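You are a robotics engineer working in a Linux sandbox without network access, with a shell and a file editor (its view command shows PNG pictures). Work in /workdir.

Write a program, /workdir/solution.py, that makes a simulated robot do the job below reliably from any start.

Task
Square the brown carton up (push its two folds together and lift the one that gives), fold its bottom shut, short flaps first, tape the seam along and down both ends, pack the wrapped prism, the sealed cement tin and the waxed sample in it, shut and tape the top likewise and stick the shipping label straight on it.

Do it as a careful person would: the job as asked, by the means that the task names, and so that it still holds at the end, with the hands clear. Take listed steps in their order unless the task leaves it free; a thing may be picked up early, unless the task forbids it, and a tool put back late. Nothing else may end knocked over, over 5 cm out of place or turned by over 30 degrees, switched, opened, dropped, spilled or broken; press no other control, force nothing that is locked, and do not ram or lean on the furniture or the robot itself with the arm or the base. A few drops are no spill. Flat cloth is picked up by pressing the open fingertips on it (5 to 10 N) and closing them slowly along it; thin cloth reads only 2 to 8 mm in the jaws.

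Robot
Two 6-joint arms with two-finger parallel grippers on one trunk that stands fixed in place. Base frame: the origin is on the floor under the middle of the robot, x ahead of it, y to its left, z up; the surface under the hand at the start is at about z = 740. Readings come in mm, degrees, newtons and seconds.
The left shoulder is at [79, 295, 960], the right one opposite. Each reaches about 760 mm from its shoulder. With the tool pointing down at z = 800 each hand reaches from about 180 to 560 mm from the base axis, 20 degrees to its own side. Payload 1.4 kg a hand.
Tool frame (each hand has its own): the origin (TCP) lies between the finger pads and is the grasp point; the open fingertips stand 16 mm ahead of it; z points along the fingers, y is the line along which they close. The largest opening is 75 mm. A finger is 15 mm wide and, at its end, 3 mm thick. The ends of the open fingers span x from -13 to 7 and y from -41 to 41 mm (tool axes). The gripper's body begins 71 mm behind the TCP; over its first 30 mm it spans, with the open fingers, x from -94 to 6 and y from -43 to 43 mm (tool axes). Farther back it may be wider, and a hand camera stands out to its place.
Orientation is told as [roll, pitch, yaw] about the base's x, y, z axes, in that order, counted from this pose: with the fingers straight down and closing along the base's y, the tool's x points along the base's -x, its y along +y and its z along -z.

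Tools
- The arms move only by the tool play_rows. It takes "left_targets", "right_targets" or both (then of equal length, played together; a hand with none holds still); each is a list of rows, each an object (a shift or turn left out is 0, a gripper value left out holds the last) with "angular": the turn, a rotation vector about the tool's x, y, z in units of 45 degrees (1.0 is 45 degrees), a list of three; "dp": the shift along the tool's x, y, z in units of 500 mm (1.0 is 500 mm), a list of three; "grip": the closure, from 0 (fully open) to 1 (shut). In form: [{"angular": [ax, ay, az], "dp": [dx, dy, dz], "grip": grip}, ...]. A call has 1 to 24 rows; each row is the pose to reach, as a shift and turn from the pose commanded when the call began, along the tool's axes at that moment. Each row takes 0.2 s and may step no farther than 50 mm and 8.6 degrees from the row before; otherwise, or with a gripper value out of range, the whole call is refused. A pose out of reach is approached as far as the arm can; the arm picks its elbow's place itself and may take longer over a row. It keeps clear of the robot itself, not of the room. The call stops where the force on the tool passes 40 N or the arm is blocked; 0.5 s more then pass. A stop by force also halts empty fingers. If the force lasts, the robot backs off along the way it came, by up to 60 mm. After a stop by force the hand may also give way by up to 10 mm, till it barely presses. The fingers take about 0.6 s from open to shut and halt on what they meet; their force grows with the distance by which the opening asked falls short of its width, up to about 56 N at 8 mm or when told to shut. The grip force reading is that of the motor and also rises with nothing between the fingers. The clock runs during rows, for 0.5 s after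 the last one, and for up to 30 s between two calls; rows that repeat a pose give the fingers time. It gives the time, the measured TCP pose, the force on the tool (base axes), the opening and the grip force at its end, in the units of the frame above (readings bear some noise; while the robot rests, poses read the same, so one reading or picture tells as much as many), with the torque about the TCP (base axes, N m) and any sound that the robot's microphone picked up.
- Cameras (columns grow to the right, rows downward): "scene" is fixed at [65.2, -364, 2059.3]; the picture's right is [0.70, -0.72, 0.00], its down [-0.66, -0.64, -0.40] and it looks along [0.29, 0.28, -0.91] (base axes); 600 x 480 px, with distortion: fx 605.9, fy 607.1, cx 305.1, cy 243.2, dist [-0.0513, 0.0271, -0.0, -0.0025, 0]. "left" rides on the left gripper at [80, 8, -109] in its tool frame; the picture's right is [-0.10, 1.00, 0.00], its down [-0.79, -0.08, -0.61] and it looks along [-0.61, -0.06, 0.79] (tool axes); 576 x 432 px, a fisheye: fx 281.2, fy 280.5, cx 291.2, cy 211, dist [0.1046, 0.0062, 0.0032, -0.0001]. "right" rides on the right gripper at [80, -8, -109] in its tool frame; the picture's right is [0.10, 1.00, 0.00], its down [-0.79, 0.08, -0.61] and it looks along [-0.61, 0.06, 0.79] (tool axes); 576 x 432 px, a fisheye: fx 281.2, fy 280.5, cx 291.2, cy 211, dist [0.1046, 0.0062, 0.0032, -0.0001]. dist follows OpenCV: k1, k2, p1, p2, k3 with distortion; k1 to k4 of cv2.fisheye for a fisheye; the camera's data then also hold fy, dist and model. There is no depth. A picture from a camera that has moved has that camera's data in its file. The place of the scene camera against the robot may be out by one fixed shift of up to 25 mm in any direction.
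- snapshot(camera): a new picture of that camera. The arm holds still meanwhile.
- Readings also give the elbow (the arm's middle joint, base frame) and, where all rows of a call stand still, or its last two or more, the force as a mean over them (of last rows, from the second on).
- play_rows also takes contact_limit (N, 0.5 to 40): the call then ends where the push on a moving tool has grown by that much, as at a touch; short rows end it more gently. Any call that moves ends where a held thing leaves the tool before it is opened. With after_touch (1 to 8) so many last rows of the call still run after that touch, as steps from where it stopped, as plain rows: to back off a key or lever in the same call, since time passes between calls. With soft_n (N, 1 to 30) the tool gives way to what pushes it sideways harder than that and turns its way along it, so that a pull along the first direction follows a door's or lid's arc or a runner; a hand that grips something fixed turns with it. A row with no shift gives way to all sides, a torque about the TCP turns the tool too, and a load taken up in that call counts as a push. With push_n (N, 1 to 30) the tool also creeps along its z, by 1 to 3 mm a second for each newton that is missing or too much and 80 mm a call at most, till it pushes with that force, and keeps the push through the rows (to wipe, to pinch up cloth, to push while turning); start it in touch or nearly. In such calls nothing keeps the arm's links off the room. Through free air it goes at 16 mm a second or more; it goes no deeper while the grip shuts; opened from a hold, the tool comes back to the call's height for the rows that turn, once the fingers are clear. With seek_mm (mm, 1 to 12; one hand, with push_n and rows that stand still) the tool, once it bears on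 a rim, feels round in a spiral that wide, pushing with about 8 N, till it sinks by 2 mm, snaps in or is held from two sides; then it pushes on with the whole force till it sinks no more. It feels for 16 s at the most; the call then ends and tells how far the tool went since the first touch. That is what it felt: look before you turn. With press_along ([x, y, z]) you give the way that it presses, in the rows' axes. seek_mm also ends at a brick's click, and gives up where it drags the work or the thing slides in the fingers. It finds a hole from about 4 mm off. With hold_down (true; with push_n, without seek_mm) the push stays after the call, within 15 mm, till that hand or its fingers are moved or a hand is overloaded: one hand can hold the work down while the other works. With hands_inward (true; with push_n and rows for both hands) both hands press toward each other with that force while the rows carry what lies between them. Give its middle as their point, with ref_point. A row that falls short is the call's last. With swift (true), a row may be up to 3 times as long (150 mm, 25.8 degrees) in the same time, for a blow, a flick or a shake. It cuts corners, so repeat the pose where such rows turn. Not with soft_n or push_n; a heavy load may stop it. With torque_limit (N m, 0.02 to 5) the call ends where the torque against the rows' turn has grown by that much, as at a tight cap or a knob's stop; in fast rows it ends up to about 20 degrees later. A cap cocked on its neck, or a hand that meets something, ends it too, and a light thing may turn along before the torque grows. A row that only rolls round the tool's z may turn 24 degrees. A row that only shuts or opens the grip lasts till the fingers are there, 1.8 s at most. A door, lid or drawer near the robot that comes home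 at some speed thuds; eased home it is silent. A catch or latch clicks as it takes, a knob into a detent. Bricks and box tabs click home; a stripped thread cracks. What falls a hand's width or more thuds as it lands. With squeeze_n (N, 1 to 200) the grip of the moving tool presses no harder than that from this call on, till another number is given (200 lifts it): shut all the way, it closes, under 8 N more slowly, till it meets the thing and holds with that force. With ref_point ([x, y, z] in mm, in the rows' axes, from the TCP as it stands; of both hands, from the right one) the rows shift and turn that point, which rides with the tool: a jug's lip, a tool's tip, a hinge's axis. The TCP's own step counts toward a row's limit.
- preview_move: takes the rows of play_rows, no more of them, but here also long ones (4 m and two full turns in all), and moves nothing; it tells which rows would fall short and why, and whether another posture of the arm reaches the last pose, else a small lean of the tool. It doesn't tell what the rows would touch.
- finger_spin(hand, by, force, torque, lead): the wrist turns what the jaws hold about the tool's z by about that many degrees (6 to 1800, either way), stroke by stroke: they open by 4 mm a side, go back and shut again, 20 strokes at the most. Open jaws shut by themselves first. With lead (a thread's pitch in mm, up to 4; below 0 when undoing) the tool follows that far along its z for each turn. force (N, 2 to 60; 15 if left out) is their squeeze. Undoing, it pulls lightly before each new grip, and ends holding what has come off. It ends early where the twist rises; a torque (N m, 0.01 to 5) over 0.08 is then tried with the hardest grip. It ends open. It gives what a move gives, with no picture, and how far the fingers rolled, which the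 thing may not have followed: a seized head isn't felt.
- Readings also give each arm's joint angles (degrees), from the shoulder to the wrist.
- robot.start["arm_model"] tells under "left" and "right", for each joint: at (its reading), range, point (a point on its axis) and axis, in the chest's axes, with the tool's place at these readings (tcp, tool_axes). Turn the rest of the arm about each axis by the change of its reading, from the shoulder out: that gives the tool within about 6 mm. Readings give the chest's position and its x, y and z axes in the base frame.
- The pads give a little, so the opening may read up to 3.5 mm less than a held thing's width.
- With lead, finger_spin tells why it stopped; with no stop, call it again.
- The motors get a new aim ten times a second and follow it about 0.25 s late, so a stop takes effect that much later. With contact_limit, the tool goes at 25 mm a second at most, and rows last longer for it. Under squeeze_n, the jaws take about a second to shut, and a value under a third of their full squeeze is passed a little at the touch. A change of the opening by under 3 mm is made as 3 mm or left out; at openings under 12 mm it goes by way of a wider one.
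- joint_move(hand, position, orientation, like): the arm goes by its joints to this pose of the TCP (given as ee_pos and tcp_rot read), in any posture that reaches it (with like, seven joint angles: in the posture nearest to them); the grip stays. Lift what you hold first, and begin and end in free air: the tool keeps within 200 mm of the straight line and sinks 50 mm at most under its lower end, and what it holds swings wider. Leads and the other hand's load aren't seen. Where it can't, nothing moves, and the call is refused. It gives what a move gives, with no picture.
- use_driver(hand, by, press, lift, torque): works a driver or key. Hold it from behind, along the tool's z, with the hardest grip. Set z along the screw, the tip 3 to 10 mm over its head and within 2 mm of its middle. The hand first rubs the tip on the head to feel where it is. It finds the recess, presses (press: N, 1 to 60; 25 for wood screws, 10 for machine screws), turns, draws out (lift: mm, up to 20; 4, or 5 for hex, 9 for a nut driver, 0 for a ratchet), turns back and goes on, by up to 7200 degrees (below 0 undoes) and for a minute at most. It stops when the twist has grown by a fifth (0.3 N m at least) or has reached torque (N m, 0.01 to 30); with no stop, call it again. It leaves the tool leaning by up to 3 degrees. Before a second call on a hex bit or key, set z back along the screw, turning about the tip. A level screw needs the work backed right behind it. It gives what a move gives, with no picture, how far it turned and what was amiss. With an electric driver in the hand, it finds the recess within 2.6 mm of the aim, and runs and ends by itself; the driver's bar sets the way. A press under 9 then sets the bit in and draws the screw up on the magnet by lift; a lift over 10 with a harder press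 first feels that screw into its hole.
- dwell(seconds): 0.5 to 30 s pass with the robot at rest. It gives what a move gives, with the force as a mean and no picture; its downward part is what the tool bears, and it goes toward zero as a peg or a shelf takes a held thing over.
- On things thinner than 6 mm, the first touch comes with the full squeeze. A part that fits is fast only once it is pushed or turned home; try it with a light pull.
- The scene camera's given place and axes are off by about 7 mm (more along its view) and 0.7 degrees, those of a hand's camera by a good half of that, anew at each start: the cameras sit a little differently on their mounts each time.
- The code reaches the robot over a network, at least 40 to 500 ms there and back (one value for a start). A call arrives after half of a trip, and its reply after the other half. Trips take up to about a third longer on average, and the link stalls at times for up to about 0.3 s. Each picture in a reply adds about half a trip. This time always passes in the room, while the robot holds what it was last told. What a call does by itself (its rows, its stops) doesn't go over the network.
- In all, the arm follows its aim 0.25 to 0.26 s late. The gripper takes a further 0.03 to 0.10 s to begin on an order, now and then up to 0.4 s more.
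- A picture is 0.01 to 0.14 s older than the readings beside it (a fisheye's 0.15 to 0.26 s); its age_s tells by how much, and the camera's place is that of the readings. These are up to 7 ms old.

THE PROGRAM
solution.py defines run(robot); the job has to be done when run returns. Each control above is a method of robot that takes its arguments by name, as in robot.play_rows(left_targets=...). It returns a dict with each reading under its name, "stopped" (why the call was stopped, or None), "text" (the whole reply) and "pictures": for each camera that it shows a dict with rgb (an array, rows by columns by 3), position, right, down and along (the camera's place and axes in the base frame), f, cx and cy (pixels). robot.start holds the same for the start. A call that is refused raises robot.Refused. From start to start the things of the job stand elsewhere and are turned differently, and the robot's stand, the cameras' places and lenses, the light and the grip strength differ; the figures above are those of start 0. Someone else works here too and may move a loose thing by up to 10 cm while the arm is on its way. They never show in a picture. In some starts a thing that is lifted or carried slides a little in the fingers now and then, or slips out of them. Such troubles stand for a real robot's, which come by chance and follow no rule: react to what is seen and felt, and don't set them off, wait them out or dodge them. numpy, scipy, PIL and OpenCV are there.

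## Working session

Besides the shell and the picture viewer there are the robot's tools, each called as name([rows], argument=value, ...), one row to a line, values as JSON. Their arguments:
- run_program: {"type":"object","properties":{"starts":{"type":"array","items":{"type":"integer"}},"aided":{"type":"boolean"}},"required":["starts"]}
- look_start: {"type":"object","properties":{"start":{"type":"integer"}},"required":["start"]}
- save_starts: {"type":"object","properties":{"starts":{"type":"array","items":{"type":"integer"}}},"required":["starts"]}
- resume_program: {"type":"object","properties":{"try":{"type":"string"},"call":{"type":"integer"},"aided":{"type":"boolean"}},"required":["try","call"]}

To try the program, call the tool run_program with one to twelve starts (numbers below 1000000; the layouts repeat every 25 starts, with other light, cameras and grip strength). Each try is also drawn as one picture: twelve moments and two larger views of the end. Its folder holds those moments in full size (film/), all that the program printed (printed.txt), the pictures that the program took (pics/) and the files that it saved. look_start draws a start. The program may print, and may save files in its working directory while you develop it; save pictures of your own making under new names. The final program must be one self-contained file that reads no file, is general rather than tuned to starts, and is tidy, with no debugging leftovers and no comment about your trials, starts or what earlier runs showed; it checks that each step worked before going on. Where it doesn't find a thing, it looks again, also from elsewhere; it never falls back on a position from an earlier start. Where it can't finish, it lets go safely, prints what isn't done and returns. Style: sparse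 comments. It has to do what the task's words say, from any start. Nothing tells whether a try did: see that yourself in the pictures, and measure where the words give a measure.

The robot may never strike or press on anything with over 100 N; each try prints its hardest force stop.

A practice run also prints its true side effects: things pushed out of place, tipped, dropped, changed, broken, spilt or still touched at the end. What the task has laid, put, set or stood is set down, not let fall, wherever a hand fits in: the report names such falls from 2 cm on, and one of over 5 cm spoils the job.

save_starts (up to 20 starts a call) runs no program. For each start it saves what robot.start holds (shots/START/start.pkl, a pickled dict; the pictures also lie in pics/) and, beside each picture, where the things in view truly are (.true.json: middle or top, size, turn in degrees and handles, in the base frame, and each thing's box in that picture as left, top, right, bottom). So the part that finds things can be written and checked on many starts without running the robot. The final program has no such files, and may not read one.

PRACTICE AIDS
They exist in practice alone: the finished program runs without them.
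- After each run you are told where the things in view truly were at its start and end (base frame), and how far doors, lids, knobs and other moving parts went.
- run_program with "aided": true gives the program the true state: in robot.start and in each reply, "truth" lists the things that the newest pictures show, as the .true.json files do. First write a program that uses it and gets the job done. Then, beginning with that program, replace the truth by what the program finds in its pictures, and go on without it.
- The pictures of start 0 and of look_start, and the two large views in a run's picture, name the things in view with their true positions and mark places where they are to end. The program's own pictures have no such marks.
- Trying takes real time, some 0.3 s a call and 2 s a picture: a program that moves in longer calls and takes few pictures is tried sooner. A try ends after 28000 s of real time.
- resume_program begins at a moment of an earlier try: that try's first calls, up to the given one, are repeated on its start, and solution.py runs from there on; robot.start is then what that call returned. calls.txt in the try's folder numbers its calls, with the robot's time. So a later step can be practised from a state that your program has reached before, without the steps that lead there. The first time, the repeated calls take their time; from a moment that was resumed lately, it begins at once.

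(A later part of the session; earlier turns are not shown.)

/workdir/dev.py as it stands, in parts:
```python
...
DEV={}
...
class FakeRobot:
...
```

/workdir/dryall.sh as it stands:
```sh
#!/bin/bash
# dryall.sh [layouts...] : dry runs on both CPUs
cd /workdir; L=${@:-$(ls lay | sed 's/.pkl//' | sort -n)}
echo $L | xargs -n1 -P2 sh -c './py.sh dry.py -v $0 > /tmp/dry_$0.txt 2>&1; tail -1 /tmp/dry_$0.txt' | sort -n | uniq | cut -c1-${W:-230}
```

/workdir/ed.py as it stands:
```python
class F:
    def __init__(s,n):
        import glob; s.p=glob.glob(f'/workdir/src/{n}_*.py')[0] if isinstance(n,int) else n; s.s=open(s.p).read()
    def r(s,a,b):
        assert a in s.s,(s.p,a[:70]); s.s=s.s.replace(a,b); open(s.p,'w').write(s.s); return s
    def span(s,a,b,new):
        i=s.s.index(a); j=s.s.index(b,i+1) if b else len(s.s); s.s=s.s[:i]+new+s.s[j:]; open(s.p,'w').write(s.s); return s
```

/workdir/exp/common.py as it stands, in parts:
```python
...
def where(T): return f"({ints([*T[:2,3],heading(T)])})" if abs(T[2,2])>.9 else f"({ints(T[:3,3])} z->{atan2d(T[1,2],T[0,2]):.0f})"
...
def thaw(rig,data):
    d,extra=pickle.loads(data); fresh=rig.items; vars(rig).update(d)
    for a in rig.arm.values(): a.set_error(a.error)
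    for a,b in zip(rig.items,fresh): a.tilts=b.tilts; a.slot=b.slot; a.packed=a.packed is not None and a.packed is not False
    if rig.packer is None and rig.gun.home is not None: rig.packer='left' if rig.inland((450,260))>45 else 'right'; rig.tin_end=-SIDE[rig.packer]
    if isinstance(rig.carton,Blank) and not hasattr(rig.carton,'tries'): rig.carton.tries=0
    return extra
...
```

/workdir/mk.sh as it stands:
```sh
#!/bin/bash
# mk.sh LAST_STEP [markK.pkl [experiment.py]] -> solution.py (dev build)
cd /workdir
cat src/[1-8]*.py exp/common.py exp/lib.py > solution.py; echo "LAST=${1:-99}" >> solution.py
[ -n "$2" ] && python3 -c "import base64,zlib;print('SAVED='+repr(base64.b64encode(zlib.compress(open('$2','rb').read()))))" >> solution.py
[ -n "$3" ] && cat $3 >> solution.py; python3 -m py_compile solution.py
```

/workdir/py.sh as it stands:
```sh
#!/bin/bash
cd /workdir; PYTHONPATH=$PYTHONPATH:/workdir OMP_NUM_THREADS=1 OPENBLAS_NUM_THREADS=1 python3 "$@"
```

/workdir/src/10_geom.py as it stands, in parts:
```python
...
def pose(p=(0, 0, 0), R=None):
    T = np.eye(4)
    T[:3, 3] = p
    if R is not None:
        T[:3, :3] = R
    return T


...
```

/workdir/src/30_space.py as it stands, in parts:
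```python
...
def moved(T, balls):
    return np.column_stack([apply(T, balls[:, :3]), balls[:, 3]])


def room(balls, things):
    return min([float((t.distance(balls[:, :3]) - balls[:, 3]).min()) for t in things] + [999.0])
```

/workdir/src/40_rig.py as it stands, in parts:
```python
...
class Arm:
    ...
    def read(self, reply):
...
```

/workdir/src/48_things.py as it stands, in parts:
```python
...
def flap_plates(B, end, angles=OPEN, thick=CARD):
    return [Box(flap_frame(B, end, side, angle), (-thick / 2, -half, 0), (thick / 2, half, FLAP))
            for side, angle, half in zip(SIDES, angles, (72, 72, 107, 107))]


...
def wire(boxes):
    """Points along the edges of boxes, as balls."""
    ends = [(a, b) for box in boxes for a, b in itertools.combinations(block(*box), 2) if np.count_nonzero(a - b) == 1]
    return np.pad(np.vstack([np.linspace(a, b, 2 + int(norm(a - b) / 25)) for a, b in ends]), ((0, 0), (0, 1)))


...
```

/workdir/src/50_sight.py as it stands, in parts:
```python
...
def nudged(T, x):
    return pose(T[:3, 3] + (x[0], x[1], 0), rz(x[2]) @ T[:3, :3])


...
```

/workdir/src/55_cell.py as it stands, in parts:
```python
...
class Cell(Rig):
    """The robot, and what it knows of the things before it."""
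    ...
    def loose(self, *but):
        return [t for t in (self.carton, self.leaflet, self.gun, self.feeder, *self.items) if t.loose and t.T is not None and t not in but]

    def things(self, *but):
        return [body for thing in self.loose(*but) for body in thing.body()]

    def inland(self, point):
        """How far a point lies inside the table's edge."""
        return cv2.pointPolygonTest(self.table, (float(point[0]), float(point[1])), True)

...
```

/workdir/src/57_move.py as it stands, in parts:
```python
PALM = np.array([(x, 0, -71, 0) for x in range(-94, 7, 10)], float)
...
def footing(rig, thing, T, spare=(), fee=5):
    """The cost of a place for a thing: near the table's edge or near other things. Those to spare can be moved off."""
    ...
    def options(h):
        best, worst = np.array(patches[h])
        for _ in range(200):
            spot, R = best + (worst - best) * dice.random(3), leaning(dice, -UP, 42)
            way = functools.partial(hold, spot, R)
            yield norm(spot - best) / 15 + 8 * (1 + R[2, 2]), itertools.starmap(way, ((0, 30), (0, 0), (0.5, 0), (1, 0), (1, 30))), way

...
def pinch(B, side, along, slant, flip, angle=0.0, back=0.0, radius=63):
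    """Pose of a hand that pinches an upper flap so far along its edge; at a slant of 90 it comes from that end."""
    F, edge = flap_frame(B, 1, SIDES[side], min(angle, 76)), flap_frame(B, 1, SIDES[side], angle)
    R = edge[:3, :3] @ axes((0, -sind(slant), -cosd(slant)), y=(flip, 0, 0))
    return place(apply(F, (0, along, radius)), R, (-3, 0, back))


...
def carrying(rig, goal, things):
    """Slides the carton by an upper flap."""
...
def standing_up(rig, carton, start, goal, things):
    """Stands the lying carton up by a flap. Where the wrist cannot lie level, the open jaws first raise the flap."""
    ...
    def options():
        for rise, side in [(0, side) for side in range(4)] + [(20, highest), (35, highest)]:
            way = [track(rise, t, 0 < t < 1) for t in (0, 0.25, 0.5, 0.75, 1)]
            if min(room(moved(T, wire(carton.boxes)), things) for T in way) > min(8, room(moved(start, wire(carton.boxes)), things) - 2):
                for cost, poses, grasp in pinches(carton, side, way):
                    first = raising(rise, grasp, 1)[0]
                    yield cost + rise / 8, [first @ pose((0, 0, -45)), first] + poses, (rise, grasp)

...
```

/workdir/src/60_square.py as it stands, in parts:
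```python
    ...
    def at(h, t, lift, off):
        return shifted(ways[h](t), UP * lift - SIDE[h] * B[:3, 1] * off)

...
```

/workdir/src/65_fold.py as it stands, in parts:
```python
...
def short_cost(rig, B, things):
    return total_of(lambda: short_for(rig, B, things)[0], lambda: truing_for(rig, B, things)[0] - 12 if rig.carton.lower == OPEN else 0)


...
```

View /workdir/runs/125_start25/film.png

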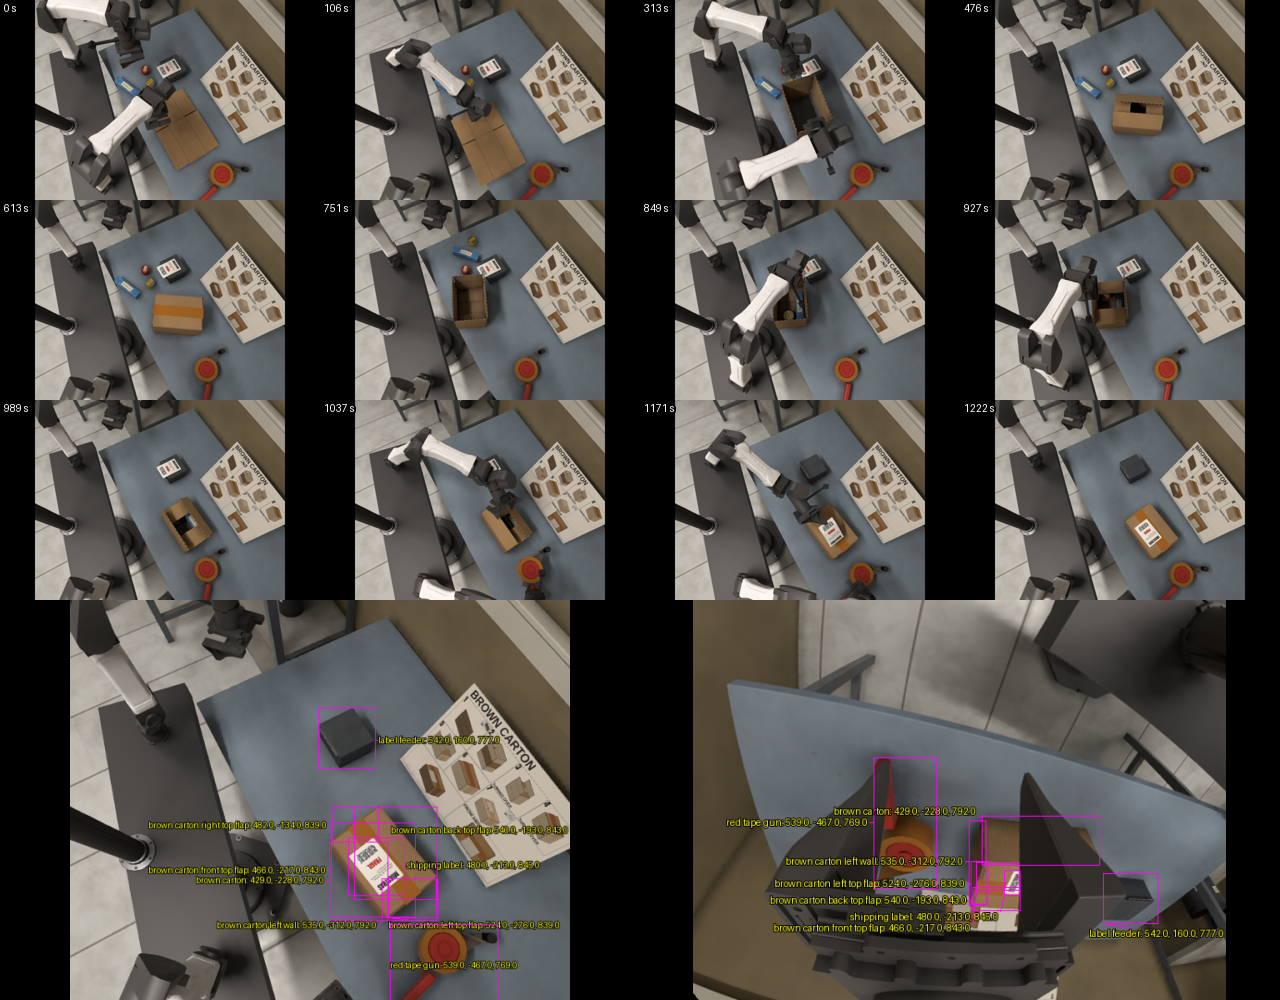

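```bash
cd /workdir; cat /tmp/dry_12.txt | cut -c1-200 | tail -12; cat /tmp/dry_4.txt | cut -c1-200 | tail -12; cat src/57_move.py
```

```text
   goal (332 -30 -90) 47
position short_cost (341 -83 818 z->174) here 999
   goal (332 -30 -90) 46
position short_cost (341 -83 818 z->174) here 999
   goal (332 -30 -90) 47
position short_cost (341 -83 818 z->174) here 999
   goal (332 -30 -90) 46
position short_cost (341 -83 818 z->174) here 999
   goal (332 -30 -90) 46
position short_cost (341 -83 818 z->174) here 999
   goal (332 -30 -90) 47
12 S S (344 -80 -95)21 [the carton is out of reach] FAIL 3 the carton is out of reach ['fold_short', 'position', 'halfway'] 398s 134s
   goal (463 -80 -22) 38
position closing_cost (419 -81 -89) here 999
   goal (469 -110 -25) 35
position closing_cost (419 -81 -89) here 999
   goal (469 -100 -25) 35
position closing_cost (419 -81 -89) here 999
   goal (473 -100 -22) 33
position closing_cost (419 -81 -89) here 999
   goal (463 -80 -19) 38
position closing_cost (419 -81 -89) here 999
   goal (469 -90 -25) 35
4 S [moved tin(627 -65 -89)] (429 -144 -84)13 (421 -83 -89)10 [the sealed cement tin is out of reach] FAIL 4 the sealed cement tin is out of reach ['fold_long', 'position', 'make_room', 'loosen', 'dra


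PALM = np.array([(x, 0, -71, 0) for x in range(-94, 7, 10)], float)
LYING_PLACE = vec(450, -90)
PACKING_PLACE = {"left": (415, 45, -105), "right": (440, -310, -90)}


def footing(rig, thing, T, spare=(), fee=5):
    """The cost of a place for a thing: near the table's edge or near other things. Those to spare can be moved off."""
    lowest = moved(T, wire(thing.boxes))
    overhang = -min(rig.inland(p) for p in lowest[lowest[:, 2] < TABLE + 5][::2])
    brink = max(0, (62 if thing is rig.carton else 42) - rig.inland(apply(T, thing.middle)))
    if brink > 12 and T is not thing.T:
        return math.inf
    cost = 2 * brink + max(0, overhang) / 6 * (thing is not rig.gun)
    for other in rig.loose(thing):
        wanted = 40 if other in rig.items else 30
        least = min(thing.distance(thing.T, other) - 3, 14)
        way = [blend(thing.T, T, t) for t in (0.25, 0.5, 0.75) if thing not in rig.items]
        apart = thing.distance(T, other)
        if other in spare:
            cost += fee * (apart < wanted or any(thing.distance(P, other) < least for P in way))
        elif apart < least or any(thing.distance(P, other) < least for P in way):
            return math.inf
        else:
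            cost += max(0, wanted - apart) / 3
    return cost


def find_place(at, usuals, spread, ground, cost, most=120):
    """The best place near the usual ones (x, y, heading), and its cost. `ground` is quick to reckon, `cost` is slow."""
    def total(steps):
        T = at(*(steps * spread))
        fee = ((steps - centres) ** 2).sum(1).min() / 2 + ground(T)
        return (fee + cost(T), T) if fee < best[0] else NO_PLAN

    centres, best, tried, since = np.divide(usuals, spread), NO_PLAN, [vec(999, 999, 999)], 0
    heap = sorted((np.dot(steps, steps) / 2, False, tuple(centre + steps)) for centre in centres for steps in itertools.product(range(-7, 8), repeat=3))
    while heap and heap[0][0] < best[0] and len(tried) < most and since < 6 + best[0]:
        fee, grounded_yet, steps = heapq.heappop(heap)
        if np.abs(np.subtract(tried, steps)).sum(1).min() < 1.5:
            continue
        if not grounded_yet:
            heapq.heappush(heap, (fee + ground(at(*np.multiply(steps, spread))), True, steps))
            continue
        tried.append(vec(*steps))
        found = total(tried[-1])
        if found[0] < best[0]:
            best, start = found, tried[-1]
        since += best is not NO_PLAN
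    for step in [size * way for size in (0.7, -0.7, 0.35, -0.35) for way in np.eye(3)] if best is not NO_PLAN else []:
        found = total(start + step)
        if found[0] < best[0]:
            best, start = found, start + step
    return best


def position(rig, cost, usuals, mover, enough):
    """Brings the carton to where the next step costs little. mover(rig, goal, things) gives a cost and the move."""
    carton, fixed, spread = rig.carton, rig.things(rig.carton, *rig.items), (18, 28, 8)

    def ground(T):
        return footing(rig, carton, T, rig.items)

    def moving(T):
        return mover(rig, T, fixed)[0] / 2

    def halfway(goal):
        way = find_place(carton.at, [(*goal[:2, 3], heading(goal))], spread, ground, moving, 400)
        if carton.T[2, 2] < 0.9 and way[0] > 60:
            facing = wrap(170 - atan2d(carton.T[1, 2], carton.T[0, 2]))
            way = cheapest([way, find_place(lambda *x: nudged(carton.T, x), [(*(LYING_PLACE - carton.T[:2, 3]), facing)], spread, ground,
                                            lambda T: total_of(lambda: moving(T), lambda: min(30, standing_up(rig, carton, T, goal, fixed)[0])), 400)])
        require(way[0] < math.inf, "the carton is out of reach")
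        return way[1]

    for patience in (6, 15, 25, 35, 45, 55, 65, 999):
        standing = carton.T[2, 2] > 0.9
        here = ground(carton.T) + cost(rig, carton.T, fixed) if standing else math.inf
        log("position", cost.__name__, where(carton.T), "here", round(min(here, 999)))  # dev
        if here < enough + patience:
            return
        there, goal = find_place(carton.at, usuals, spread, ground, lambda T: total_of(lambda: cost(rig, T, fixed), lambda: min(moving(T), 25)))
        log("   goal", goal is not None and where(goal), round(min(there, 999)))  # dev
        if goal is None or here < ground(goal) + cost(rig, goal, fixed) + patience:
            break
        enough = ground(goal) + cost(rig, goal, fixed)
        if moving(goal) > 25:
            goal = halfway(goal)
            log("   via", where(goal))  # dev
        make_room(rig, [blend(carton.T, goal, t) for t in np.linspace(0, 1, 6)])
        move = mover(rig, goal, rig.things(carton))[1]
        require(move, "the carton cannot be moved")
        rig.guesses = [goal]
        move()
        carton.T, rig.guesses = goal, [carton.T]
        rig.review()
    require(here < math.inf, "no place for the carton is in reach")


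def total_of(*costs):
    """The sum of costs that are reckoned only while it is finite."""
    total = 0.0
    for cost in costs:
        total += cost() if total < math.inf else 0
    return total


def from_above(T):
    return [shifted(T, UP * 65), T]


def hold_for(rig, hand, thing, grasps, *places, things=None):
    """The best of the grasps for taking or setting the thing at each of the places."""
    options = [(cost + abs(rig.arm[hand].solve(places[0] @ grasp)[0][5]) / 60, sum((from_above(T @ grasp) for T in places), []), grasp)
               for cost, grasp in grasps]
    return choose(rig, hand, options, things or rig.things(thing), min(75, thing.width + 22), least=4)


def take(rig, hand, thing, grasp):
    arm, opening = rig.arm[hand], min(75, thing.width + 26)
    rig.park(rig.other(hand).hand)
    rig.travel(hand, from_above(thing.T @ grasp)[0], rig.things(), opening=opening, rest=2)
    P = rig.sight(hand, thing) @ grasp
    rig.go(hand, shifted(P, UP * 45), mm=12)
    rig.trim(hand)
    rig.go(hand, P, mm=10)
    rig.grip(hand, 0)
    log("   took", thing.name, arm.opening)  # dev
    require(abs(arm.opening - thing.width + 1) < 5, f"the {thing.name} is not in the jaws")
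    arm.hold(thing, grasp)
    thing.loose = False


def set_down(rig, hand, T):
    """Lowers the held thing from just above its place and lets go."""
    arm = rig.arm[hand]
    thing, P = arm.held, T @ arm.grasp
    rig.go(hand, P, mm=9, deg=4, rest=2)
    arm.hold(None)
    thing.T, thing.loose = T, True
    rig.grip(hand, min(75, thing.width + 26))
    rig.go(hand, from_above(P)[0], mm=15)


def bring_over(rig, hand, T):
    arm = rig.arm[hand]
    rig.travel(hand, from_above(T @ arm.grasp)[0], rig.things(), speed=0.7)
    rig.trim(hand)


def draw(rig, thing, cost):
    """Draws a thing toward a place of lower cost, with a fingertip pressed on its top."""
    def total(pull):
        return total_of(lambda: sum(footing(rig, thing, shifted(thing.T, pull * t)) for t in (0.2, 0.6, 1)) / 3, lambda: cost(shifted(thing.T, pull)))

    dice, press = rig.dice(), 6 + 1.5 * thing.weight
    pull = min((rz(turn) @ (far, 0, 0) for turn in range(0, 360, 20) for far in (40, 80, 130)), key=total)
    tips = [tip_on(apply(thing.T, thing.crown) - unit(pull) * 6, leaning(dice, -UP, 45), -UP) for _ in range(600)]
    options = [(30 * (1 + T[2, 2]), [shifted(T, UP * 30), T, shifted(T, pull)], T) for T in tips]
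    _, T, hand = min((choose(rig, h, options, rig.things(thing), 0) + (h,) for h in HANDS), key=lambda plan: plan[0])
    require(T is not None and total(pull) < math.inf, f"the {thing.name} is out of reach")
    rig.park(rig.other(hand).hand)
    rig.travel(hand, shifted(T, UP * 30), rig.things(), opening=0)
    rig.watch(hand)
    rig.trim(hand)
    rig.go(hand, T, mm=7)
    steps = [(0, k / 3, 0) for k in (1, 2, 3)] + [(t, 1, 1) for t in np.linspace(0, 1, 16)] + [(1, k / 2, 0) for k in (2, 1, 0)]
    rig.run({hand: [shifted(T, pull * t) for t, _, _ in steps]},
            push={hand: [unit(pull) * 0.35 * (press + thing.weight) * ahead - UP * press * down for _, down, ahead in steps]})
    rig.go(hand, shifted(T, pull + UP * 40), mm=15)
    thing.T, before = shifted(thing.T, pull), thing.T
    rig.find(thing, rig.overview(), before)
    log("drawn", thing.name, where(before), where(thing.T))  # dev


def loosen(rig, item):
    """Draws an item that lies too far off, or too near to other things, to where it can be taken."""
    def cost(T):
        taking = min(hold_for(rig, h, item, item.grasps(), T)[0] for h in HANDS)
        return min(taking, 60 + min(norm((T[:3, 3] - arm_base(h))[:2]) for h in HANDS) / 5)

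    for _ in range(3):
        if cost(item.T) > 90:
            draw(rig, item, cost)


def item_mover(rig, item, T, things):
    return min((hold_for(rig, h, item, item.grasps(), item.T, T, things=things) + (h,) for h in HANDS), key=lambda plan: plan[0])


def item_place(rig, item, cost, spare=()):
    """The best place on the table that an item can be brought to, if need be once those to spare have been moved."""
    things = rig.things(item, *spare)
    usuals = [(*spot, heading(item.T)) for spot in ((430, 280), (470, -60), (420, -450))]
    return find_place(item.at, usuals, (26, 32, 16), lambda T: footing(rig, item, T, spare),
                      lambda T: total_of(lambda: cost(T), lambda: item_mover(rig, item, T, things)[0]), 600)


def shift_item(rig, item, goal):
    require(goal is not None, f"no room for the {item.name}")
    _, grasp, hand = item_mover(rig, item, goal, rig.things(item))
    require(grasp is not None, f"the {item.name} is out of reach")
    log("shift", item.name, hand, where(item.T), "to", where(goal), round(_))  # dev
    take(rig, hand, item, grasp)
    rig.go(hand, from_above(rig.arm[hand].goal)[0], mm=12)
    bring_over(rig, hand, goal)
    set_down(rig, hand, goal)
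    rig.find(item, rig.overview())


def make_room(rig, track, *zones, but=None):
    """Moves the items out of the carton's track and out of the zones, at best to where they are handy for the packing."""
    bodies = [body for T in track for body in rig.carton.body(T)]
    bay = Box(on_table(*PACKING_PLACE[rig.packer]), -HALF * 1.1, HALF * 1.1)

    def cost(item, T):
        balls = moved(T, item.balls)
        if room(balls, bodies + list(zones)) < 32:
            return math.inf
        picking = hold_for(rig, "left", item, item.grasps(item.tilts, [0]), T, things=rig.things(rig.carton, item) + bodies[-1:])[0]
        return max(0, 130 - room(balls, bodies)) / 8 + max(0, 60 - room(balls, [bay])) / 5 + min(12, picking) + max(0, 100 - T[1, 3]) / 10

    def misplaced(item):
        apart = [room(moved(item.T, item.balls), [body]) for body in bodies]
        return apart[-1] < min(25, apart[0] - 3) or min(apart) < min(14, apart[0] - 3) or room(moved(item.T, item.balls), zones) < 0

    waiting = [item for item in rig.items if item.loose and item is not but and misplaced(item)]
    while waiting:
        item = min(waiting, key=lambda item: min(hold_for(rig, h, item, item.grasps(), item.T)[0] for h in HANDS) - 12 * bool(item.period))
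        loosen(rig, item)
        shift_item(rig, item, item_place(rig, item, functools.partial(cost, item))[1])
        waiting.remove(item)


def dragging(rig, goal, things):
    """Slides the carton, flat or shut, with a fingertip of each hand pressed on it."""
    carton, start, dice = rig.carton, rig.carton.T, rig.dice()
    flat = isinstance(carton, Blank)
    press, spin = 13.0 if flat else 10.0, wrap(heading(goal) - heading(start))
    patches = ({"left": ((-60, 0, 6), (0, -105, 7)), "right": ((200, 0, 13), (120, -105, 13))} if flat
               else {h: ((SIDE[h] * 92, 0, LID), (SIDE[h] * 75, -60, LID)) for h in HANDS})

    def hold(spot, R, t, z=0.0):
        return tip_on(apply(blend(start, goal, t), spot) + UP * z, rz(spin * t) @ R, -UP)

    def options(h):
        best, worst = np.array(patches[h])
        for _ in range(200):
            spot, R = best + (worst - best) * dice.random(3), leaning(dice, -UP, 42)
            way = functools.partial(hold, spot, R)
            yield norm(spot - best) / 15 + 8 * (1 + R[2, 2]), itertools.starmap(way, ((0, 30), (0, 0), (0.5, 0), (1, 0), (1, 30))), way

    def play(steps, rest=1):
        """Steps are (time along the way, height, share of the press, share of the pull). Gives how far the fingertips lag."""
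        def pull(h, t):
            return unit((ways[h](t + 0.01) - ways[h](t))[:3, 3]) * 0.3 * (press + carton.weight / 2) + extra[h]

        rig.run({h: [ways[h](t, z) for t, z, _, _ in steps] for h in HANDS}, rest=rest,
                push={h: [pull(h, t) * ahead - UP * press * down for t, _, down, ahead in steps] for h in HANDS})
        return {h: (apply(arm.goal, TIP) - apply(arm.now, TIP) + FLEX * pull(h, steps[-1][0]) * steps[-1][3]) * (1, 1, 0) for h, arm in rig.arm.items()}

    def move():
        for h in HANDS:
            rig.travel(h, ways[h](0, 30), rig.things(), opening=0)
        rig.watch(*HANDS)
        n = 2 + int(max(gap(ways[h](0), ways[h](1))[0] for h in HANDS) / 10)
        landed = play([(0, z, 0, 0) for z in (20, 12, 6, 2, 0)] + [(0, 0, 0.5, 0), (0, 0, 1, 0)], 2)
        for part in np.array_split(np.linspace(0, 1, n), 1 + n // 6) + [[1]] * 4:
            lags = play([(t, 0, 1, 1) for t in part])
            if part[-1] == 1 and max(norm(lags[h] - landed[h]) for h in HANDS) < 2.5:
                break
            extra.update({h: limited(extra[h] + 0.8 * arm.force_for(lags[h] - landed[h]), 6) for h, arm in rig.arm.items()})
        log("   dragged", *[f"{ints(lags[h] - landed[h])} {extra[h]}" for h in HANDS])  # dev
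        play([(1, 0, 1, 0.5), (1, 0, 1, 0), (1, 0, 0.5, 0), (1, 0, 0, 0), (1, 12, 0, 0), (1, 30, 0, 0)])

    extra = dict.fromkeys(HANDS, np.zeros(3))
    cost, ways = choose_pair(rig, options, things)
    return cost, ways and move


def pinch(B, side, along, slant, flip, angle=0.0, back=0.0, radius=63):
    """Pose of a hand that pinches an upper flap so far along its edge; at a slant of 90 it comes from that end."""
    F, edge = flap_frame(B, 1, SIDES[side], min(angle, 76)), flap_frame(B, 1, SIDES[side], angle)
    R = edge[:3, :3] @ axes((0, -sind(slant), -cosd(slant)), y=(flip, 0, 0))
    return place(apply(F, (0, along, radius)), R, (-3, 0, back))


def take_flap(rig, hand, *poses):
    """Brings the open jaws round a flap at the first pose and shuts them at the last."""
    arm = rig.arm[hand]
    rig.travel(hand, poses[0] @ pose((0, 0, -45)), rig.things(), opening=38 if len(poses) == 1 else 50)
    rig.watch(hand)
    rig.trim(hand, within=5)
    rig.go(hand, *poses, mm=10)
    if len(poses) > 1: trace(rig, "raised"); rig.look(hand)  # dev
    rig.grip(hand, 0)
    require(1.2 < arm.opening < 6, "the flap is not in the jaws")
    arm.hold(rig.carton)


def leave_flap(rig, hand):
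    arm = rig.arm[hand]
    arm.hold(None)
    rig.run({hand: [arm.goal @ pose((0, 0, -back)) for back in (0, 0, 0, 10, 25, 45)]}, {hand: 32})


def sliding(B, goal, at, weight):
    """The wrench, about the point `at`, that makes a carton of this weight slide from B to the goal."""
    feet = apply(B, [(x, y, 0) for x in (-70, 70) for y in (-45, 45)])
    ways = apply(goal @ inv(B), feet) - feet
    forces = ways / (np.linalg.norm(ways, axis=1)[:, None] + 1e-6) * 0.45 * weight / 4
    return np.r_[forces.sum(0), 0, 0, np.cross(feet - at, forces)[:, 2].sum() / 1000]


def pinches(carton, side, track):
    """Options for holding a flap along the carton's track."""
    rest = [[carton_body(T, carton.bottom, HEIGHT / 2)] + [p for k, p in enumerate(flap_plates(T, 1, carton.upper, 30)) if k != side] for T in track]
    for along, slant, flip in itertools.product((-50, 0, 50) if side > 1 else (0,), range(-60, 61, 15), (1, -1)):
        grasp = pinch(pose(), side, along, slant, flip, carton.upper[side])
        if room(moved(grasp, PALM), [flap_plates(pose(), 1, carton.upper)[side]]) < 8:
            continue
        poses = [(T @ grasp, near) for T, near in zip(track, rest)]
        yield abs(slant) / 15 + abs(along) / 30 + 6 * (side < 2), poses + [(poses[-1][0] @ pose((0, 0, -45)), rest[-1])], grasp


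def carrying(rig, goal, things):
    """Slides the carton by an upper flap."""
    carton, start = rig.carton, rig.carton.T
    if start[2, 2] < 0.9 < goal[2, 2]:
        return standing_up(rig, carton, start, goal, things)

    def move():
        take_flap(rig, hand, start @ grasp)
        way = [start] + between(start, goal, 8, 3)
        forces = [sliding(a, b, (a @ grasp)[:3, 3], carton.weight) for a, b in zip(way, way[1:])]
        rig.run({hand: [T @ grasp for T in way + [goal] * 2]}, push={hand: [forces[0] / 2, *forces, forces[-1], np.zeros(6)]}, rest=2)
        leave_flap(rig, hand)

    options = [(cost, [poses[0][0] @ pose((0, 0, -45))] + poses, grasp) for side in range(2 * (carton.upper != OPEN), 4)
               for cost, poses, grasp in pinches(carton, side, [blend(start, goal, t) for t in (0, 0.33, 0.67, 1)])]
    cost, grasp, hand = min((choose(rig, h, options, things, 36) + (h,) for h in HANDS), key=lambda plan: plan[0])
    return cost, None if grasp is None else move


def standing_up(rig, carton, start, goal, things):
    """Stands the lying carton up by a flap. Where the wrist cannot lie level, the open jaws first raise the flap."""
    highest = max(range(4), key=lambda side: start[2, :3] @ SIDES[side])
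    heel, axis = apply(start, -SIDES[highest] * HALF - UP * carton.bottom), np.cross(start[:3, 2], UP)

    def raised(angle):
        return turned(start, rotvec(axis * angle), heel)

    def track(rise, t, up):
        return shifted(grounded(blend(raised(rise), goal, t), carton.bottom), UP * up * (25 + 10 * sind(180 * t)))

    def raising(rise, grasp, count):
        return [pose((raised(a) @ grasp)[:3, 3], (raised(rise) @ grasp)[:3, :3]) for a in np.linspace(0, rise, count if rise else 1)]

    def options():
        for rise, side in [(0, side) for side in range(4)] + [(20, highest), (35, highest)]:
            way = [track(rise, t, 0 < t < 1) for t in (0, 0.25, 0.5, 0.75, 1)]
            if min(room(moved(T, wire(carton.boxes)), things) for T in way) > min(8, room(moved(start, wire(carton.boxes)), things) - 2):
                for cost, poses, grasp in pinches(carton, side, way):
                    first = raising(rise, grasp, 1)[0]
                    yield cost + rise / 8, [first @ pose((0, 0, -45)), first] + poses, (rise, grasp)

    def move():
        rise, grasp = way
        log("   stand", hand, rise, ints(grasp[:3, 3]), grasp[:3, 2], round(cost))  # dev
        take_flap(rig, hand, *raising(rise, grasp, 8))
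        steps = ([(0, k / 4) for k in range(1, 5)] + [(t, 1) for t in np.linspace(0, 1, len(between(raised(rise), goal, 12, 4)))]
                 + [(1, k / 6) for k in range(6, -1, -1)])
        poses = [track(rise, *step) for step in steps]
        loads = [min(1, 2 * up) * carton.weight * np.r_[UP, np.cross(UP, T[:3, :3] @ grasp[:3, 3]) / 1000] for T, (_, up) in zip(poses, steps)]
        rig.run({hand: [T @ grasp for T in poses]}, push={hand: loads}, rest=2)
        trace(rig, "stood")  # dev
        leave_flap(rig, hand)

    ways = list(options())
    cost, way, hand = min((choose(rig, h, ways, things, 40) + (h,) for h in HANDS), key=lambda plan: plan[0])
    return cost, way and move
```

```bash
cd /workdir && sed -n 30,80p dry.py; cat src/45_choice.py; grep -n "def \|^class " src/48_things.py
```

```text
    if not SEED or noise.random()>.12: return
    for _ in range(50):
        T=turned(shifted(t.T,rz(noise.uniform(0,360))@(noise.uniform(25,100),0,0)),rz(noise.normal(0,3)),t.T[:3,3])
        if all(t.distance(blend(t.T,T,u),o)>min(2,t.distance(t.T,o)-.1) for o in s.loose(t) for u in(.3,.6,1)) and s.inland(apply(T,t.middle))>40:
            t.T=T; raise Trouble('moved '+t.name.split()[-1]+where(T))
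def _sight(s,h,t): meddle(s,t); return t.T
def _watch(s,*h):
    if noise.random()<.3: meddle(s,noise.choice([t for t in s.loose(s.leaflet,s.feeder) if t is not s.carton or os.environ.get('BOX')] or [s.gun]))
Cell.sight=_sight; Cell.watch=_watch
_req=require
def require(c,m): _req(c or 'in the jaws' in m or 'not taken' in m,m)
for name in [a for a in sys.argv[1:] if a!='-v']:
    rig=Cell(FakeRobot(20)); k0=thaw(rig,open(name if '.pkl' in name else f'lay/{name}.pkl','rb').read())['k']; OUT.clear(); t0=time.time(); DEV['rows']=0
    noise=np.random.default_rng([SEED,sum(name.encode())])
    if name.isdigit(): rig.clear_view(load_view(f'shots/{name}/pics/000_scene.png'))
    for h,a in rig.arm.items(): a.q=a.aim=a.command=a.solve(rig.parks[h])[0]
    for k,(n,step) in list(enumerate(STEPS))[k0:]:
        t=time.time(); DEV['pos']=''; open(f'/tmp/st_{name.split("/")[-1]}_{k}.pkl','wb').write(freeze(rig,k=k))
        try:
            for again in range(6):
                try:
                    if again: let_go(rig)
                    step(rig); break
                except Trouble as e:
                    if again==5: raise
                    rig.setbacks+=1
                    if f'[{e}]' not in OUT: OUT.append(f'[{e}]')
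        except Trouble as e: OUT.append(f'FAIL {k} {e} {[f.name for f in traceback.extract_tb(e.__traceback__)][1:-2]}'); open(f'/tmp/st_{name.split("/")[-1]}_f.pkl','wb').write(freeze(rig,k=k)); break
        if k in(2,3,4,7,10,11,14): OUT.append(DEV['pos'])
        if V: print('==',k,n,f'{time.time()-t:.0f}s')
    print(name[-20:],*OUT,f'{time.time()-t0:.0f}s',f"{DEV['rows']/5:.0f}s"*V,flush=True)


NO_PLAN = (math.inf, None)


def cheapest(plans):
    return min([NO_PLAN, *plans], key=lambda plan: plan[0])


def strain(q, spare):
    """How awkward a posture is: near a limit, stretched out, or with the wrist's axes in line."""
    return max(0, 10 - spare) ** 2 / 4 + max(0, 62 - q[2]) ** 2 / 40 + max(0, abs(q[4] - 90) - 58) ** 2 / 20


def rank(rig, hand, options, things, opening, count=1, clear=15.0, least=2.0):
    """The best of the options (cost, poses, value). A pose may come with things of its own, which it may touch."""
    arm, ranked = rig.arm[hand], []
    for cost, poses, value in options:
        joints, steps, worst = [], [], 0.0
        for step in poses:
            steps.append(step if isinstance(step, tuple) else (step, []))
            q, spare = arm.solve(steps[-1][0])
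            if spare < 2 or (joints and np.abs(q - joints[-1]).max() > 75):
                break
            joints.append(q)
            worst = max(worst, strain(q, spare))
        else:
            ranked.append((cost + worst, len(ranked), joints, steps, value))
    best = []
    for cost, _, joints, steps, value in sorted(ranked):
        if len(best) == count and cost >= best[-1][0]:
            break
        tight = clear
        for q, (T, touched) in zip(joints, steps):
            balls = arm.balls(q, opening)
            relief = np.maximum(0, clear + 2 - 0.13 * np.linalg.norm((balls[:, :3] - apply(T, TIP)) @ T[:3, ::2], axis=1))
            tight = min(tight, room(balls, list(things) + TRUNK), room(balls - np.outer(relief, (0, 0, 0, 1)), touched + [TABLE_TOP]))
            if tight < least or not rig.unfolded(hand, q):
                break
        else:
            best = sorted(best + [(cost + (clear - tight) ** 2 / 4, value, joints)], key=lambda b: b[0])[:count]
    return best


def choose(rig, hand, options, things, opening, **margins):
    return (rank(rig, hand, options, things, opening, **margins) or [NO_PLAN])[0][:2]


def choose_pair(rig, options, things, openings=(0, 0)):
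    """The best options for both hands at once: they have to keep clear of each other, too."""
    found, best = [], NO_PLAN
    for h, opening in zip(HANDS, openings):
        found.append([(cost, value, [rig.arm[h].bulk(q, opening) for q in joints])
                      for cost, value, joints in rank(rig, h, options(h), things, opening, 8)])
        if not found[-1]:
            return best
    for a in found[0]:
        for b in found[1]:
            if a[0] + b[0] < best[0]:
                tight = min(room(one.balls, [other]) for one, other in zip(a[2], b[2]))
                cost = a[0] + b[0] + max(0, 25 - tight) ** 2 / 20
                if tight > 0 and cost < best[0]:
                    best = (cost, {"left": a[1], "right": b[1]})
    return best


def tip_on(point, R, toward, opening=0.0):
    """Pose whose fingertips' middle lies over `point`, their foremost corner in the plane there."""
    lead = np.abs(toward @ R[:, :2]) @ (8, opening / 2 + 3)
    return place(point - toward * lead, R, TIP)


def leaning(rng, direction, most, least=0.0):
    """A random tool orientation within so many degrees of a direction."""
    slant = math.sqrt(rng.uniform(least ** 2, most ** 2))
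    return axes(direction, x=(0.3, 0.5, 0.7)) @ rz(rng.uniform(0, 360)) @ ry(slant) @ rz(rng.uniform(0, 360))


def search(rng, cost, start, spread, tries):
    """A random descent on cost(x), which gives (cost, value)."""
    x, best = np.array(start, float), cost(np.array(start, float))
    for k in range(tries):
        y = x + rng.normal(0, spread) * (1 - 0.8 * k / tries) * (rng.random(len(x)) < 0.7)
        found = cost(y)
        if found[0] < best[0]:
            x, best = y, found
    return best
11:def on_table(x, y, yaw, height=0.0):
15:def heading(T):
19:def block(low, high):
23:def cylinder(x, y, radius, low, high):
27:def slab(section, half):
31:def flap_frame(B, end, side, angle):
38:def flap_plates(B, end, angles=OPEN, thick=CARD):
43:def wall_plates(B):
47:def carton_body(B, bottom=RIM, top=RIM):
51:def grounded(B, bottom=RIM, top=RIM):
58:def wire(boxes):
64:class Thing:
69:    def at(self, x, y, yaw):
72:    def stances(self):
76:    def body(self, T=None):
79:    def distance(self, T, other):
84:class Blank(Thing):
89:    def __init__(self, corner=0):
94:    def solids(corner):
105:    def open_to(self, corner):
111:class Carton(Thing):
116:    def __init__(self, T, lower):
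121:    def solids(self, upper):
125:    def stances(self):
128:    def fold(self, upper):
133:class Item(Thing):
138:    def __init__(self, slot, name, colour, hint, patch, length, width, weight):
146:    def body(self, T=None):
151:    def grasp(tilt, turn=0.0, lean=0.0):
154:    def grasps(self, tilts=(20, 0, -20, -35, -50), leans=(0, -14, 14)):
159:class Gun(Thing):
171:    def grasp(tilt):
176:    def grasps():
183:class Feeder(Thing):
190:    def show_label(self, there):
195:class Label(Thing):
203:class Leaflet(Thing):
```

```bash
cd /workdir && head -12 /tmp/dry_12.txt | cut -c1-150; cat > /tmp/t.py <<'E'
exec(open('/workdir/dev.py').read())
rig=Cell(FakeRobot(20)); thaw(rig,open('/tmp/st_12_3.pkl','rb').read())
c=rig.carton; fixed=rig.things(c,*rig.items)
print([ (t.name,where(t.T)) for t in rig.loose()], rig.inland(c.T[:3,3]))
for g in [(332,-30,-90),(360,-60,-90),(380,-80,-90),(400,-90,-90),(420,-100,-90),(350,-80,-95)]:
    T=c.at(*g); print(g, round(min(999,footing(rig,c,T,rig.items))), round(min(999,short_cost(rig,T,fixed))), round(min(999,carrying(rig,T,fixed)[0])))
for d in [(30,0,0),(60,0,0),(100,0,0),(60,-40,-5)]:
    T=nudged(c.T,d); print(d, round(min(999,footing(rig,c,T,rig.items))), round(min(999,carrying(rig,T,fixed)[0])), round(min(999,standing_up(rig,c,T,c.at(T[0,3],T[1,3],-90),fixed)[0])))
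E
./py.sh /tmp/t.py
```

```text
position squaring_cost (339 -276 -90) here 179
   goal (346 -82 -94) 39
shift wrapped prism left (409 54 -100) to (447 270 -95) 1
shift sealed cement tin left (354 -85 -90) to (361 291 -96) 2
   dragged 5 4 0 [ 5.3  2.3 -1.7] 0 4 0 [ 0.3  5.  -2.3]
position squaring_cost (344 -80 -95) here 21
   clamp -1 0 0 F -1 2 1 | 1 0 0 F 0 -2 -1 |
   clamp -1 0 0 F -1 2 1 | 1 0 -1 F 0 -2 -1 |
   apart 3 -1
   apart 3 -1
   apart 3 -1
== 2 squaring the carton 17s
[('carton', '(341 -83 818 z->174)'), ('leaflet', '(763 -348 -101)'), ('tape gun', '(329 -668 -4)'), ('label feeder', '(555 -56 -92)'), ('wrapped prism', '(447 270 -95)'), ('sealed cement tin', '(361 291 -96)'), ('waxed sample', '(539 125 -90)')] 109.84949418422201
(332, -30, -90) 0 4 999
(360, -60, -90) 999 5 999
(380, -80, -90) 999 5 999
(400, -90, -90) 999 7 999
(420, -100, -90) 999 10 999
(350, -80, -95) 999 5 999
(30, 0, 0) 999 999 999
(60, 0, 0) 999 999 15
(100, 0, 0) 999 999 14
(60, -40, -5) 999 999 999
```

```bash
cd /workdir && grep -H "   stand " runs/1[12]*/log.txt | sed 's/runs.//;s/.log.txt: *stand//' | awk '{k=$2" "$3" "$4" "$5" "$6" "$7$8$9$10; c[k]=c[k]" "$1} END{for(k in c) print k":"c[k]}' | sed 's/_start/:/g' | sort | cut -c1-150; cat > /tmp/t.py <<'E'
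exec(open('/workdir/dev.py').read())
for along in (0,50):
  print(along,[(s,f,round(room(moved(pinch(pose(),2,along,s,f),PALM),[flap_plates(pose(),1)[2]]))) for s in range(-60,61,15) for f in (1,-1)])
E
./py.sh /tmp/t.py
```

```text
left 20 -2 77 110 [0.90.-0.5]: 114:9 120:9
left 20 -2 77 111 [0.70.-0.7]: 110:17 111:17 123:2
left 20 -3 77 112 [0.50.-0.9]: 124:1
left 20 -52 77 110 [0.90.-0.5]: 110:11 110:4 111:11 111:4 120:21 123:14
left 20 -52 77 111 [0.70.-0.7]: 114:14 114:18 120:4 122:14 122:23
left 35 -2 77 111 [0.70.-0.7]: 114:19 120:3 123:24
left 35 -52 77 111 [0.70.-0.7]: 110:13 111:13 120:12 122:22
right 0 3 -77 112 [-0.50.-0.9]4: 123:24
right 0 3 77 112 [-0.50.-0.9]3: 111:11
right 0 52 -77 111 [-0.70.-0.7]5: 110:17 114:18 114:19 122:14 123:14
right 0 52 -77 111 [-0.70.-0.7]6: 120:12
right 0 53 -77 112 [-0.50.-0.9]4: 111:17 111:4 114:9 120:21 120:3 120:4 120:9 122:22 122:23 123:2
right 0 53 -77 112 [-0.50.-0.9]5: 111:13
right 20 -52 77 115 [-0.70.-0.7]28: 123:1
0 [(-60, 1, -2), (-60, -1, 15), (-45, 1, -2), (-45, -1, 31), (-30, 1, 8), (-30, -1, 44), (-15, 1, 32), (-15, -1, 53), (0, 1, 58), (0, -1, 58), (15, 1, 53), (15, -1, 32), (30, 1, 44), (30, -1, 8), (45, 1, 31), (45, -1, -2), (60, 1, 15), (60, -1, -2)]
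50 [(-60, 1, -2), (-60, -1, 15), (-45, 1, -2), (-45, -1, 31), (-30, 1, 3), (-30, -1, 44), (-15, 1, 32), (-15, -1, 53), (0, 1, 58), (0, -1, 58), (15, 1, 53), (15, -1, 44), (30, 1, 44), (30, -1, 31), (45, 1, 31), (45, -1, 22), (60, 1, 17), (60, -1, 16)]
```

```bash
cd /workdir && cat > /tmp/t.py <<'E'
exec(open('/workdir/dev.py').read())
rig=Cell(FakeRobot(20)); thaw(rig,open('/tmp/st_12_3.pkl','rb').read())
c=rig.carton; fixed=rig.things(c,*rig.items)
def go():
  for g in [(332,-30,-90),(335,-60,-90),(340,-80,-95),(359,-80,-95),(330,-110,-95),(330,-150,-95)]:
    T=c.at(*g); print(g, round(min(999,footing(rig,c,T,rig.items))), round(min(999,short_cost(rig,T,fixed))), round(min(999,carrying(rig,T,fixed)[0])),round(min(999,carrying(rig,T,[])[0])),end=' | ')
  print()
go(); PALM[:,2]=-300; go()
print(room(moved(c.T,wire(c.boxes)),fixed))
E
./py.sh /tmp/t.py; grep -n "position\|goal\|via\|stand" runs/120_start12/log.txt | head -12 | cut -c1-120; sed -n 183,212p src/48_things.py
```

```text
(332, -30, -90) 0 4 999 43 | (335, -60, -90) 0 4 999 43 | (340, -80, -95) 999 5 999 43 | (359, -80, -95) 999 5 999 45 | (330, -110, -95) 999 5 999 43 | (330, -150, -95) 999 6 999 46 | 
(332, -30, -90) 0 4 999 43 | (335, -60, -90) 0 4 999 43 | (340, -80, -95) 999 5 999 43 | (359, -80, -95) 999 5 999 45 | (330, -110, -95) 999 5 999 43 | (330, -150, -95) 999 6 999 46 | 
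40.25944506135524
7:position squaring_cost (339 -276 -90) here 179
8:   goal (346 -82 -94) 39
15:position squaring_cost (345 -85 -95) here 17
24:position short_cost (347 -74 818 z->174) here 999
25:   goal (332 -30 -90) 34
26:   stand left 35 -52 77 111 [ 0.7  0.  -0.7] 24
29:position short_cost (328 -35 -90) here 4
34:position closing_cost (329 -31 -89) here 999
35:   goal (396 -166 -32) 50
36:position closing_cost (396 -158 -34) here 40
48:position taping_cost (399 -157 -36) here 22
85:position tipping_cost (399 -158 -36) here 16
class Feeder(Thing):
    """Its origin is the middle of the label, whose free end points along -y."""

    name, hint, height = "label feeder", "white", 75
    looks = {"white": [block((-38, -57, -0.2), (38, 57, 0))], "dark": [block((-60, -25, -75), (60, 85, -1))]}
    boxes = (((-60, -33, -75), (60, 85, 0)), ((-38, -57, -2), (38, -30, 1)))

    def show_label(self, there):
        self.hint = "white" if there else "dark"
        self.looks = {colour: Feeder.looks[colour] for colour in (self.hint, "dark")}


class Label(Thing):
    """The label once it is off the feeder. In the hand, its origin is the held end and it hangs along +y."""

    name, hint, period, width, weight, grasp = "label", "paper", 180, 0.4, 0.0, None
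    looks = {"paper": [block((-57, -38, -0.2), (57, 38, 0))]}
    balls = np.array([(0, 30, -5, 45), (0, 75, -35, 55)], float)


class Leaflet(Thing):
    name, hint = "leaflet", "white"
    looks = {"white": [np.array([(x, y, z) for x in (-210, 210) for y, z in ((-96, 2), (-94, 0), (51, 264), (53, 262))], float)]}
    boxes = (((-210, -97, 0), (210, 97, 90)), ((-210, -47, 0), (210, 97, 180)), ((-210, 3, 0), (210, 97, 265)))
```

```bash
cd /workdir && cat > /tmp/t.py <<'E'
exec(open('/workdir/dev.py').read())
rig=Cell(FakeRobot(20)); thaw(rig,open('/tmp/st_12_3.pkl','rb').read())
c=rig.carton; fixed=rig.things(c,*rig.items); T0=c.T
src=open('/workdir/src/57_move.py').read()
def go():
  t=time.time()
  for d in [(0,0,0),(6,9,0),(-8,0,0),(-8,-15,0),(0,-30,0),(0,0,-5),(0,0,5),(-15,0,0)]:
    c.T=nudged(T0,d); print(d,min(round(min(999,carrying(rig,c.at(*g),fixed)[0])) for g in [(332,-30,-90),(320,-60,-90)]),end=' | ')
  print(round(time.time()-t))
go()
exec(src.replace('(-50, 0, 50) if','(-75, -40, 0, 40, 75) if')); go()
exec(src.replace('(35, highest)]','(35, highest), (45, highest)]')); go()
exec(src.replace('range(-60, 61, 15)','range(-75, 76, 15)').replace('(-50, 0, 50) if','(-80, -45, 0, 45, 80) if').replace('(35, highest)]','(33, highest), (44, highest)]')); go()
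E
./py.sh /tmp/t.py
```

```text
(0, 0, 0) 999 | (6, 9, 0) 24 | (-8, 0, 0) 999 | (-8, -15, 0) 999 | (0, -30, 0) 999 | (0, 0, -5) 999 | (0, 0, 5) 999 | (-15, 0, 0) 999 | 2
(0, 0, 0) 999 | (6, 9, 0) 24 | (-8, 0, 0) 57 | (-8, -15, 0) 999 | (0, -30, 0) 999 | (0, 0, -5) 999 | (0, 0, 5) 999 | (-15, 0, 0) 999 | 3
(0, 0, 0) 999 | (6, 9, 0) 9 | (-8, 0, 0) 999 | (-8, -15, 0) 999 | (0, -30, 0) 999 | (0, 0, -5) 999 | (0, 0, 5) 27 | (-15, 0, 0) 999 | 2
(0, 0, 0) 999 | (6, 9, 0) 10 | (-8, 0, 0) 999 | (-8, -15, 0) 999 | (0, -30, 0) 999 | (0, 0, -5) 999 | (0, 0, 5) 30 | (-15, 0, 0) 999 | 3
```

```bash
cd /workdir && cat > /tmp/t.py <<'E'
exec(open('/workdir/dev.py').read())
rig=Cell(FakeRobot(20)); thaw(rig,open('/tmp/st_12_3.pkl','rb').read())
c=rig.carton; fixed=rig.things(c,*rig.items); T0=c.T
src=open('/workdir/src/57_move.py').read()
exec(src.replace('(35, highest)]','(35, highest), (45, highest)]').replace("    ways = list(options())\n","    ways = list(options()); DEV['w']=ways; DEV['tr']=track\n"))
for d in [(0,0,0),(6,9,0),(-8,-15,0)]:
  c.T=nudged(T0,d)
  carrying(rig,c.at(332,-30,-90),fixed); print(d,len(DEV['w']),[(r,[round(room(moved(DEV['tr'](r,t,0<t<1),wire(c.boxes)),fixed)) for t in (0,.25,.5,.75,1)]) for r in (0,20,35,45)])
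  print(round(carrying(rig,c.at(332,-30,-90),[])[0]))
E
./py.sh /tmp/t.py
```

```text
(0, 0, 0) 158 [(0, [40, 67, 73, 46, 101]), (20, [21, 59, 51, 42, 101]), (35, [8, 44, 32, 40, 101]), (45, [7, 32, 20, 40, 101])]
12
(6, 9, 0) 242 [(0, [43, 69, 73, 45, 101]), (20, [23, 60, 50, 41, 101]), (35, [17, 46, 32, 39, 101]), (45, [16, 36, 20, 38, 101])]
9
(-8, -15, 0) 158 [(0, [35, 63, 74, 48, 101]), (20, [18, 53, 51, 44, 101]), (35, [3, 42, 32, 43, 101]), (45, [-8, 28, 20, 42, 101])]
28
```

```bash
cd /workdir && cat > /tmp/e.py <<'E'
from ed import F
F(57).r("""            if min(room(moved(T, wire(carton.boxes)), things) for T in way) > min(8, room(moved(start, wire(carton.boxes)), things) - 2):
""","""            tight, *_ = sorted(room(moved(T, wire(carton.boxes)), things) for T in way)
            if tight > min(5, room(moved(start, wire(carton.boxes)), things) - 2):
""".replace("tight, *_ = sorted(","tight = min(")).r("yield cost + rise / 8, [first","yield cost + rise / 8 + max(0, 28 - tight), [first")
E
PYTHONPATH=. python3 /tmp/e.py; ./mk.sh 99; (SEED=2 ./dryall.sh 12 21 > /tmp/dryall.txt 2>&1; SEED=3 ./dryall.sh >> /tmp/dryall.txt 2>&1 ) > /dev/null 2>&1 &
sleep 1
```

```text
(no output)
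```

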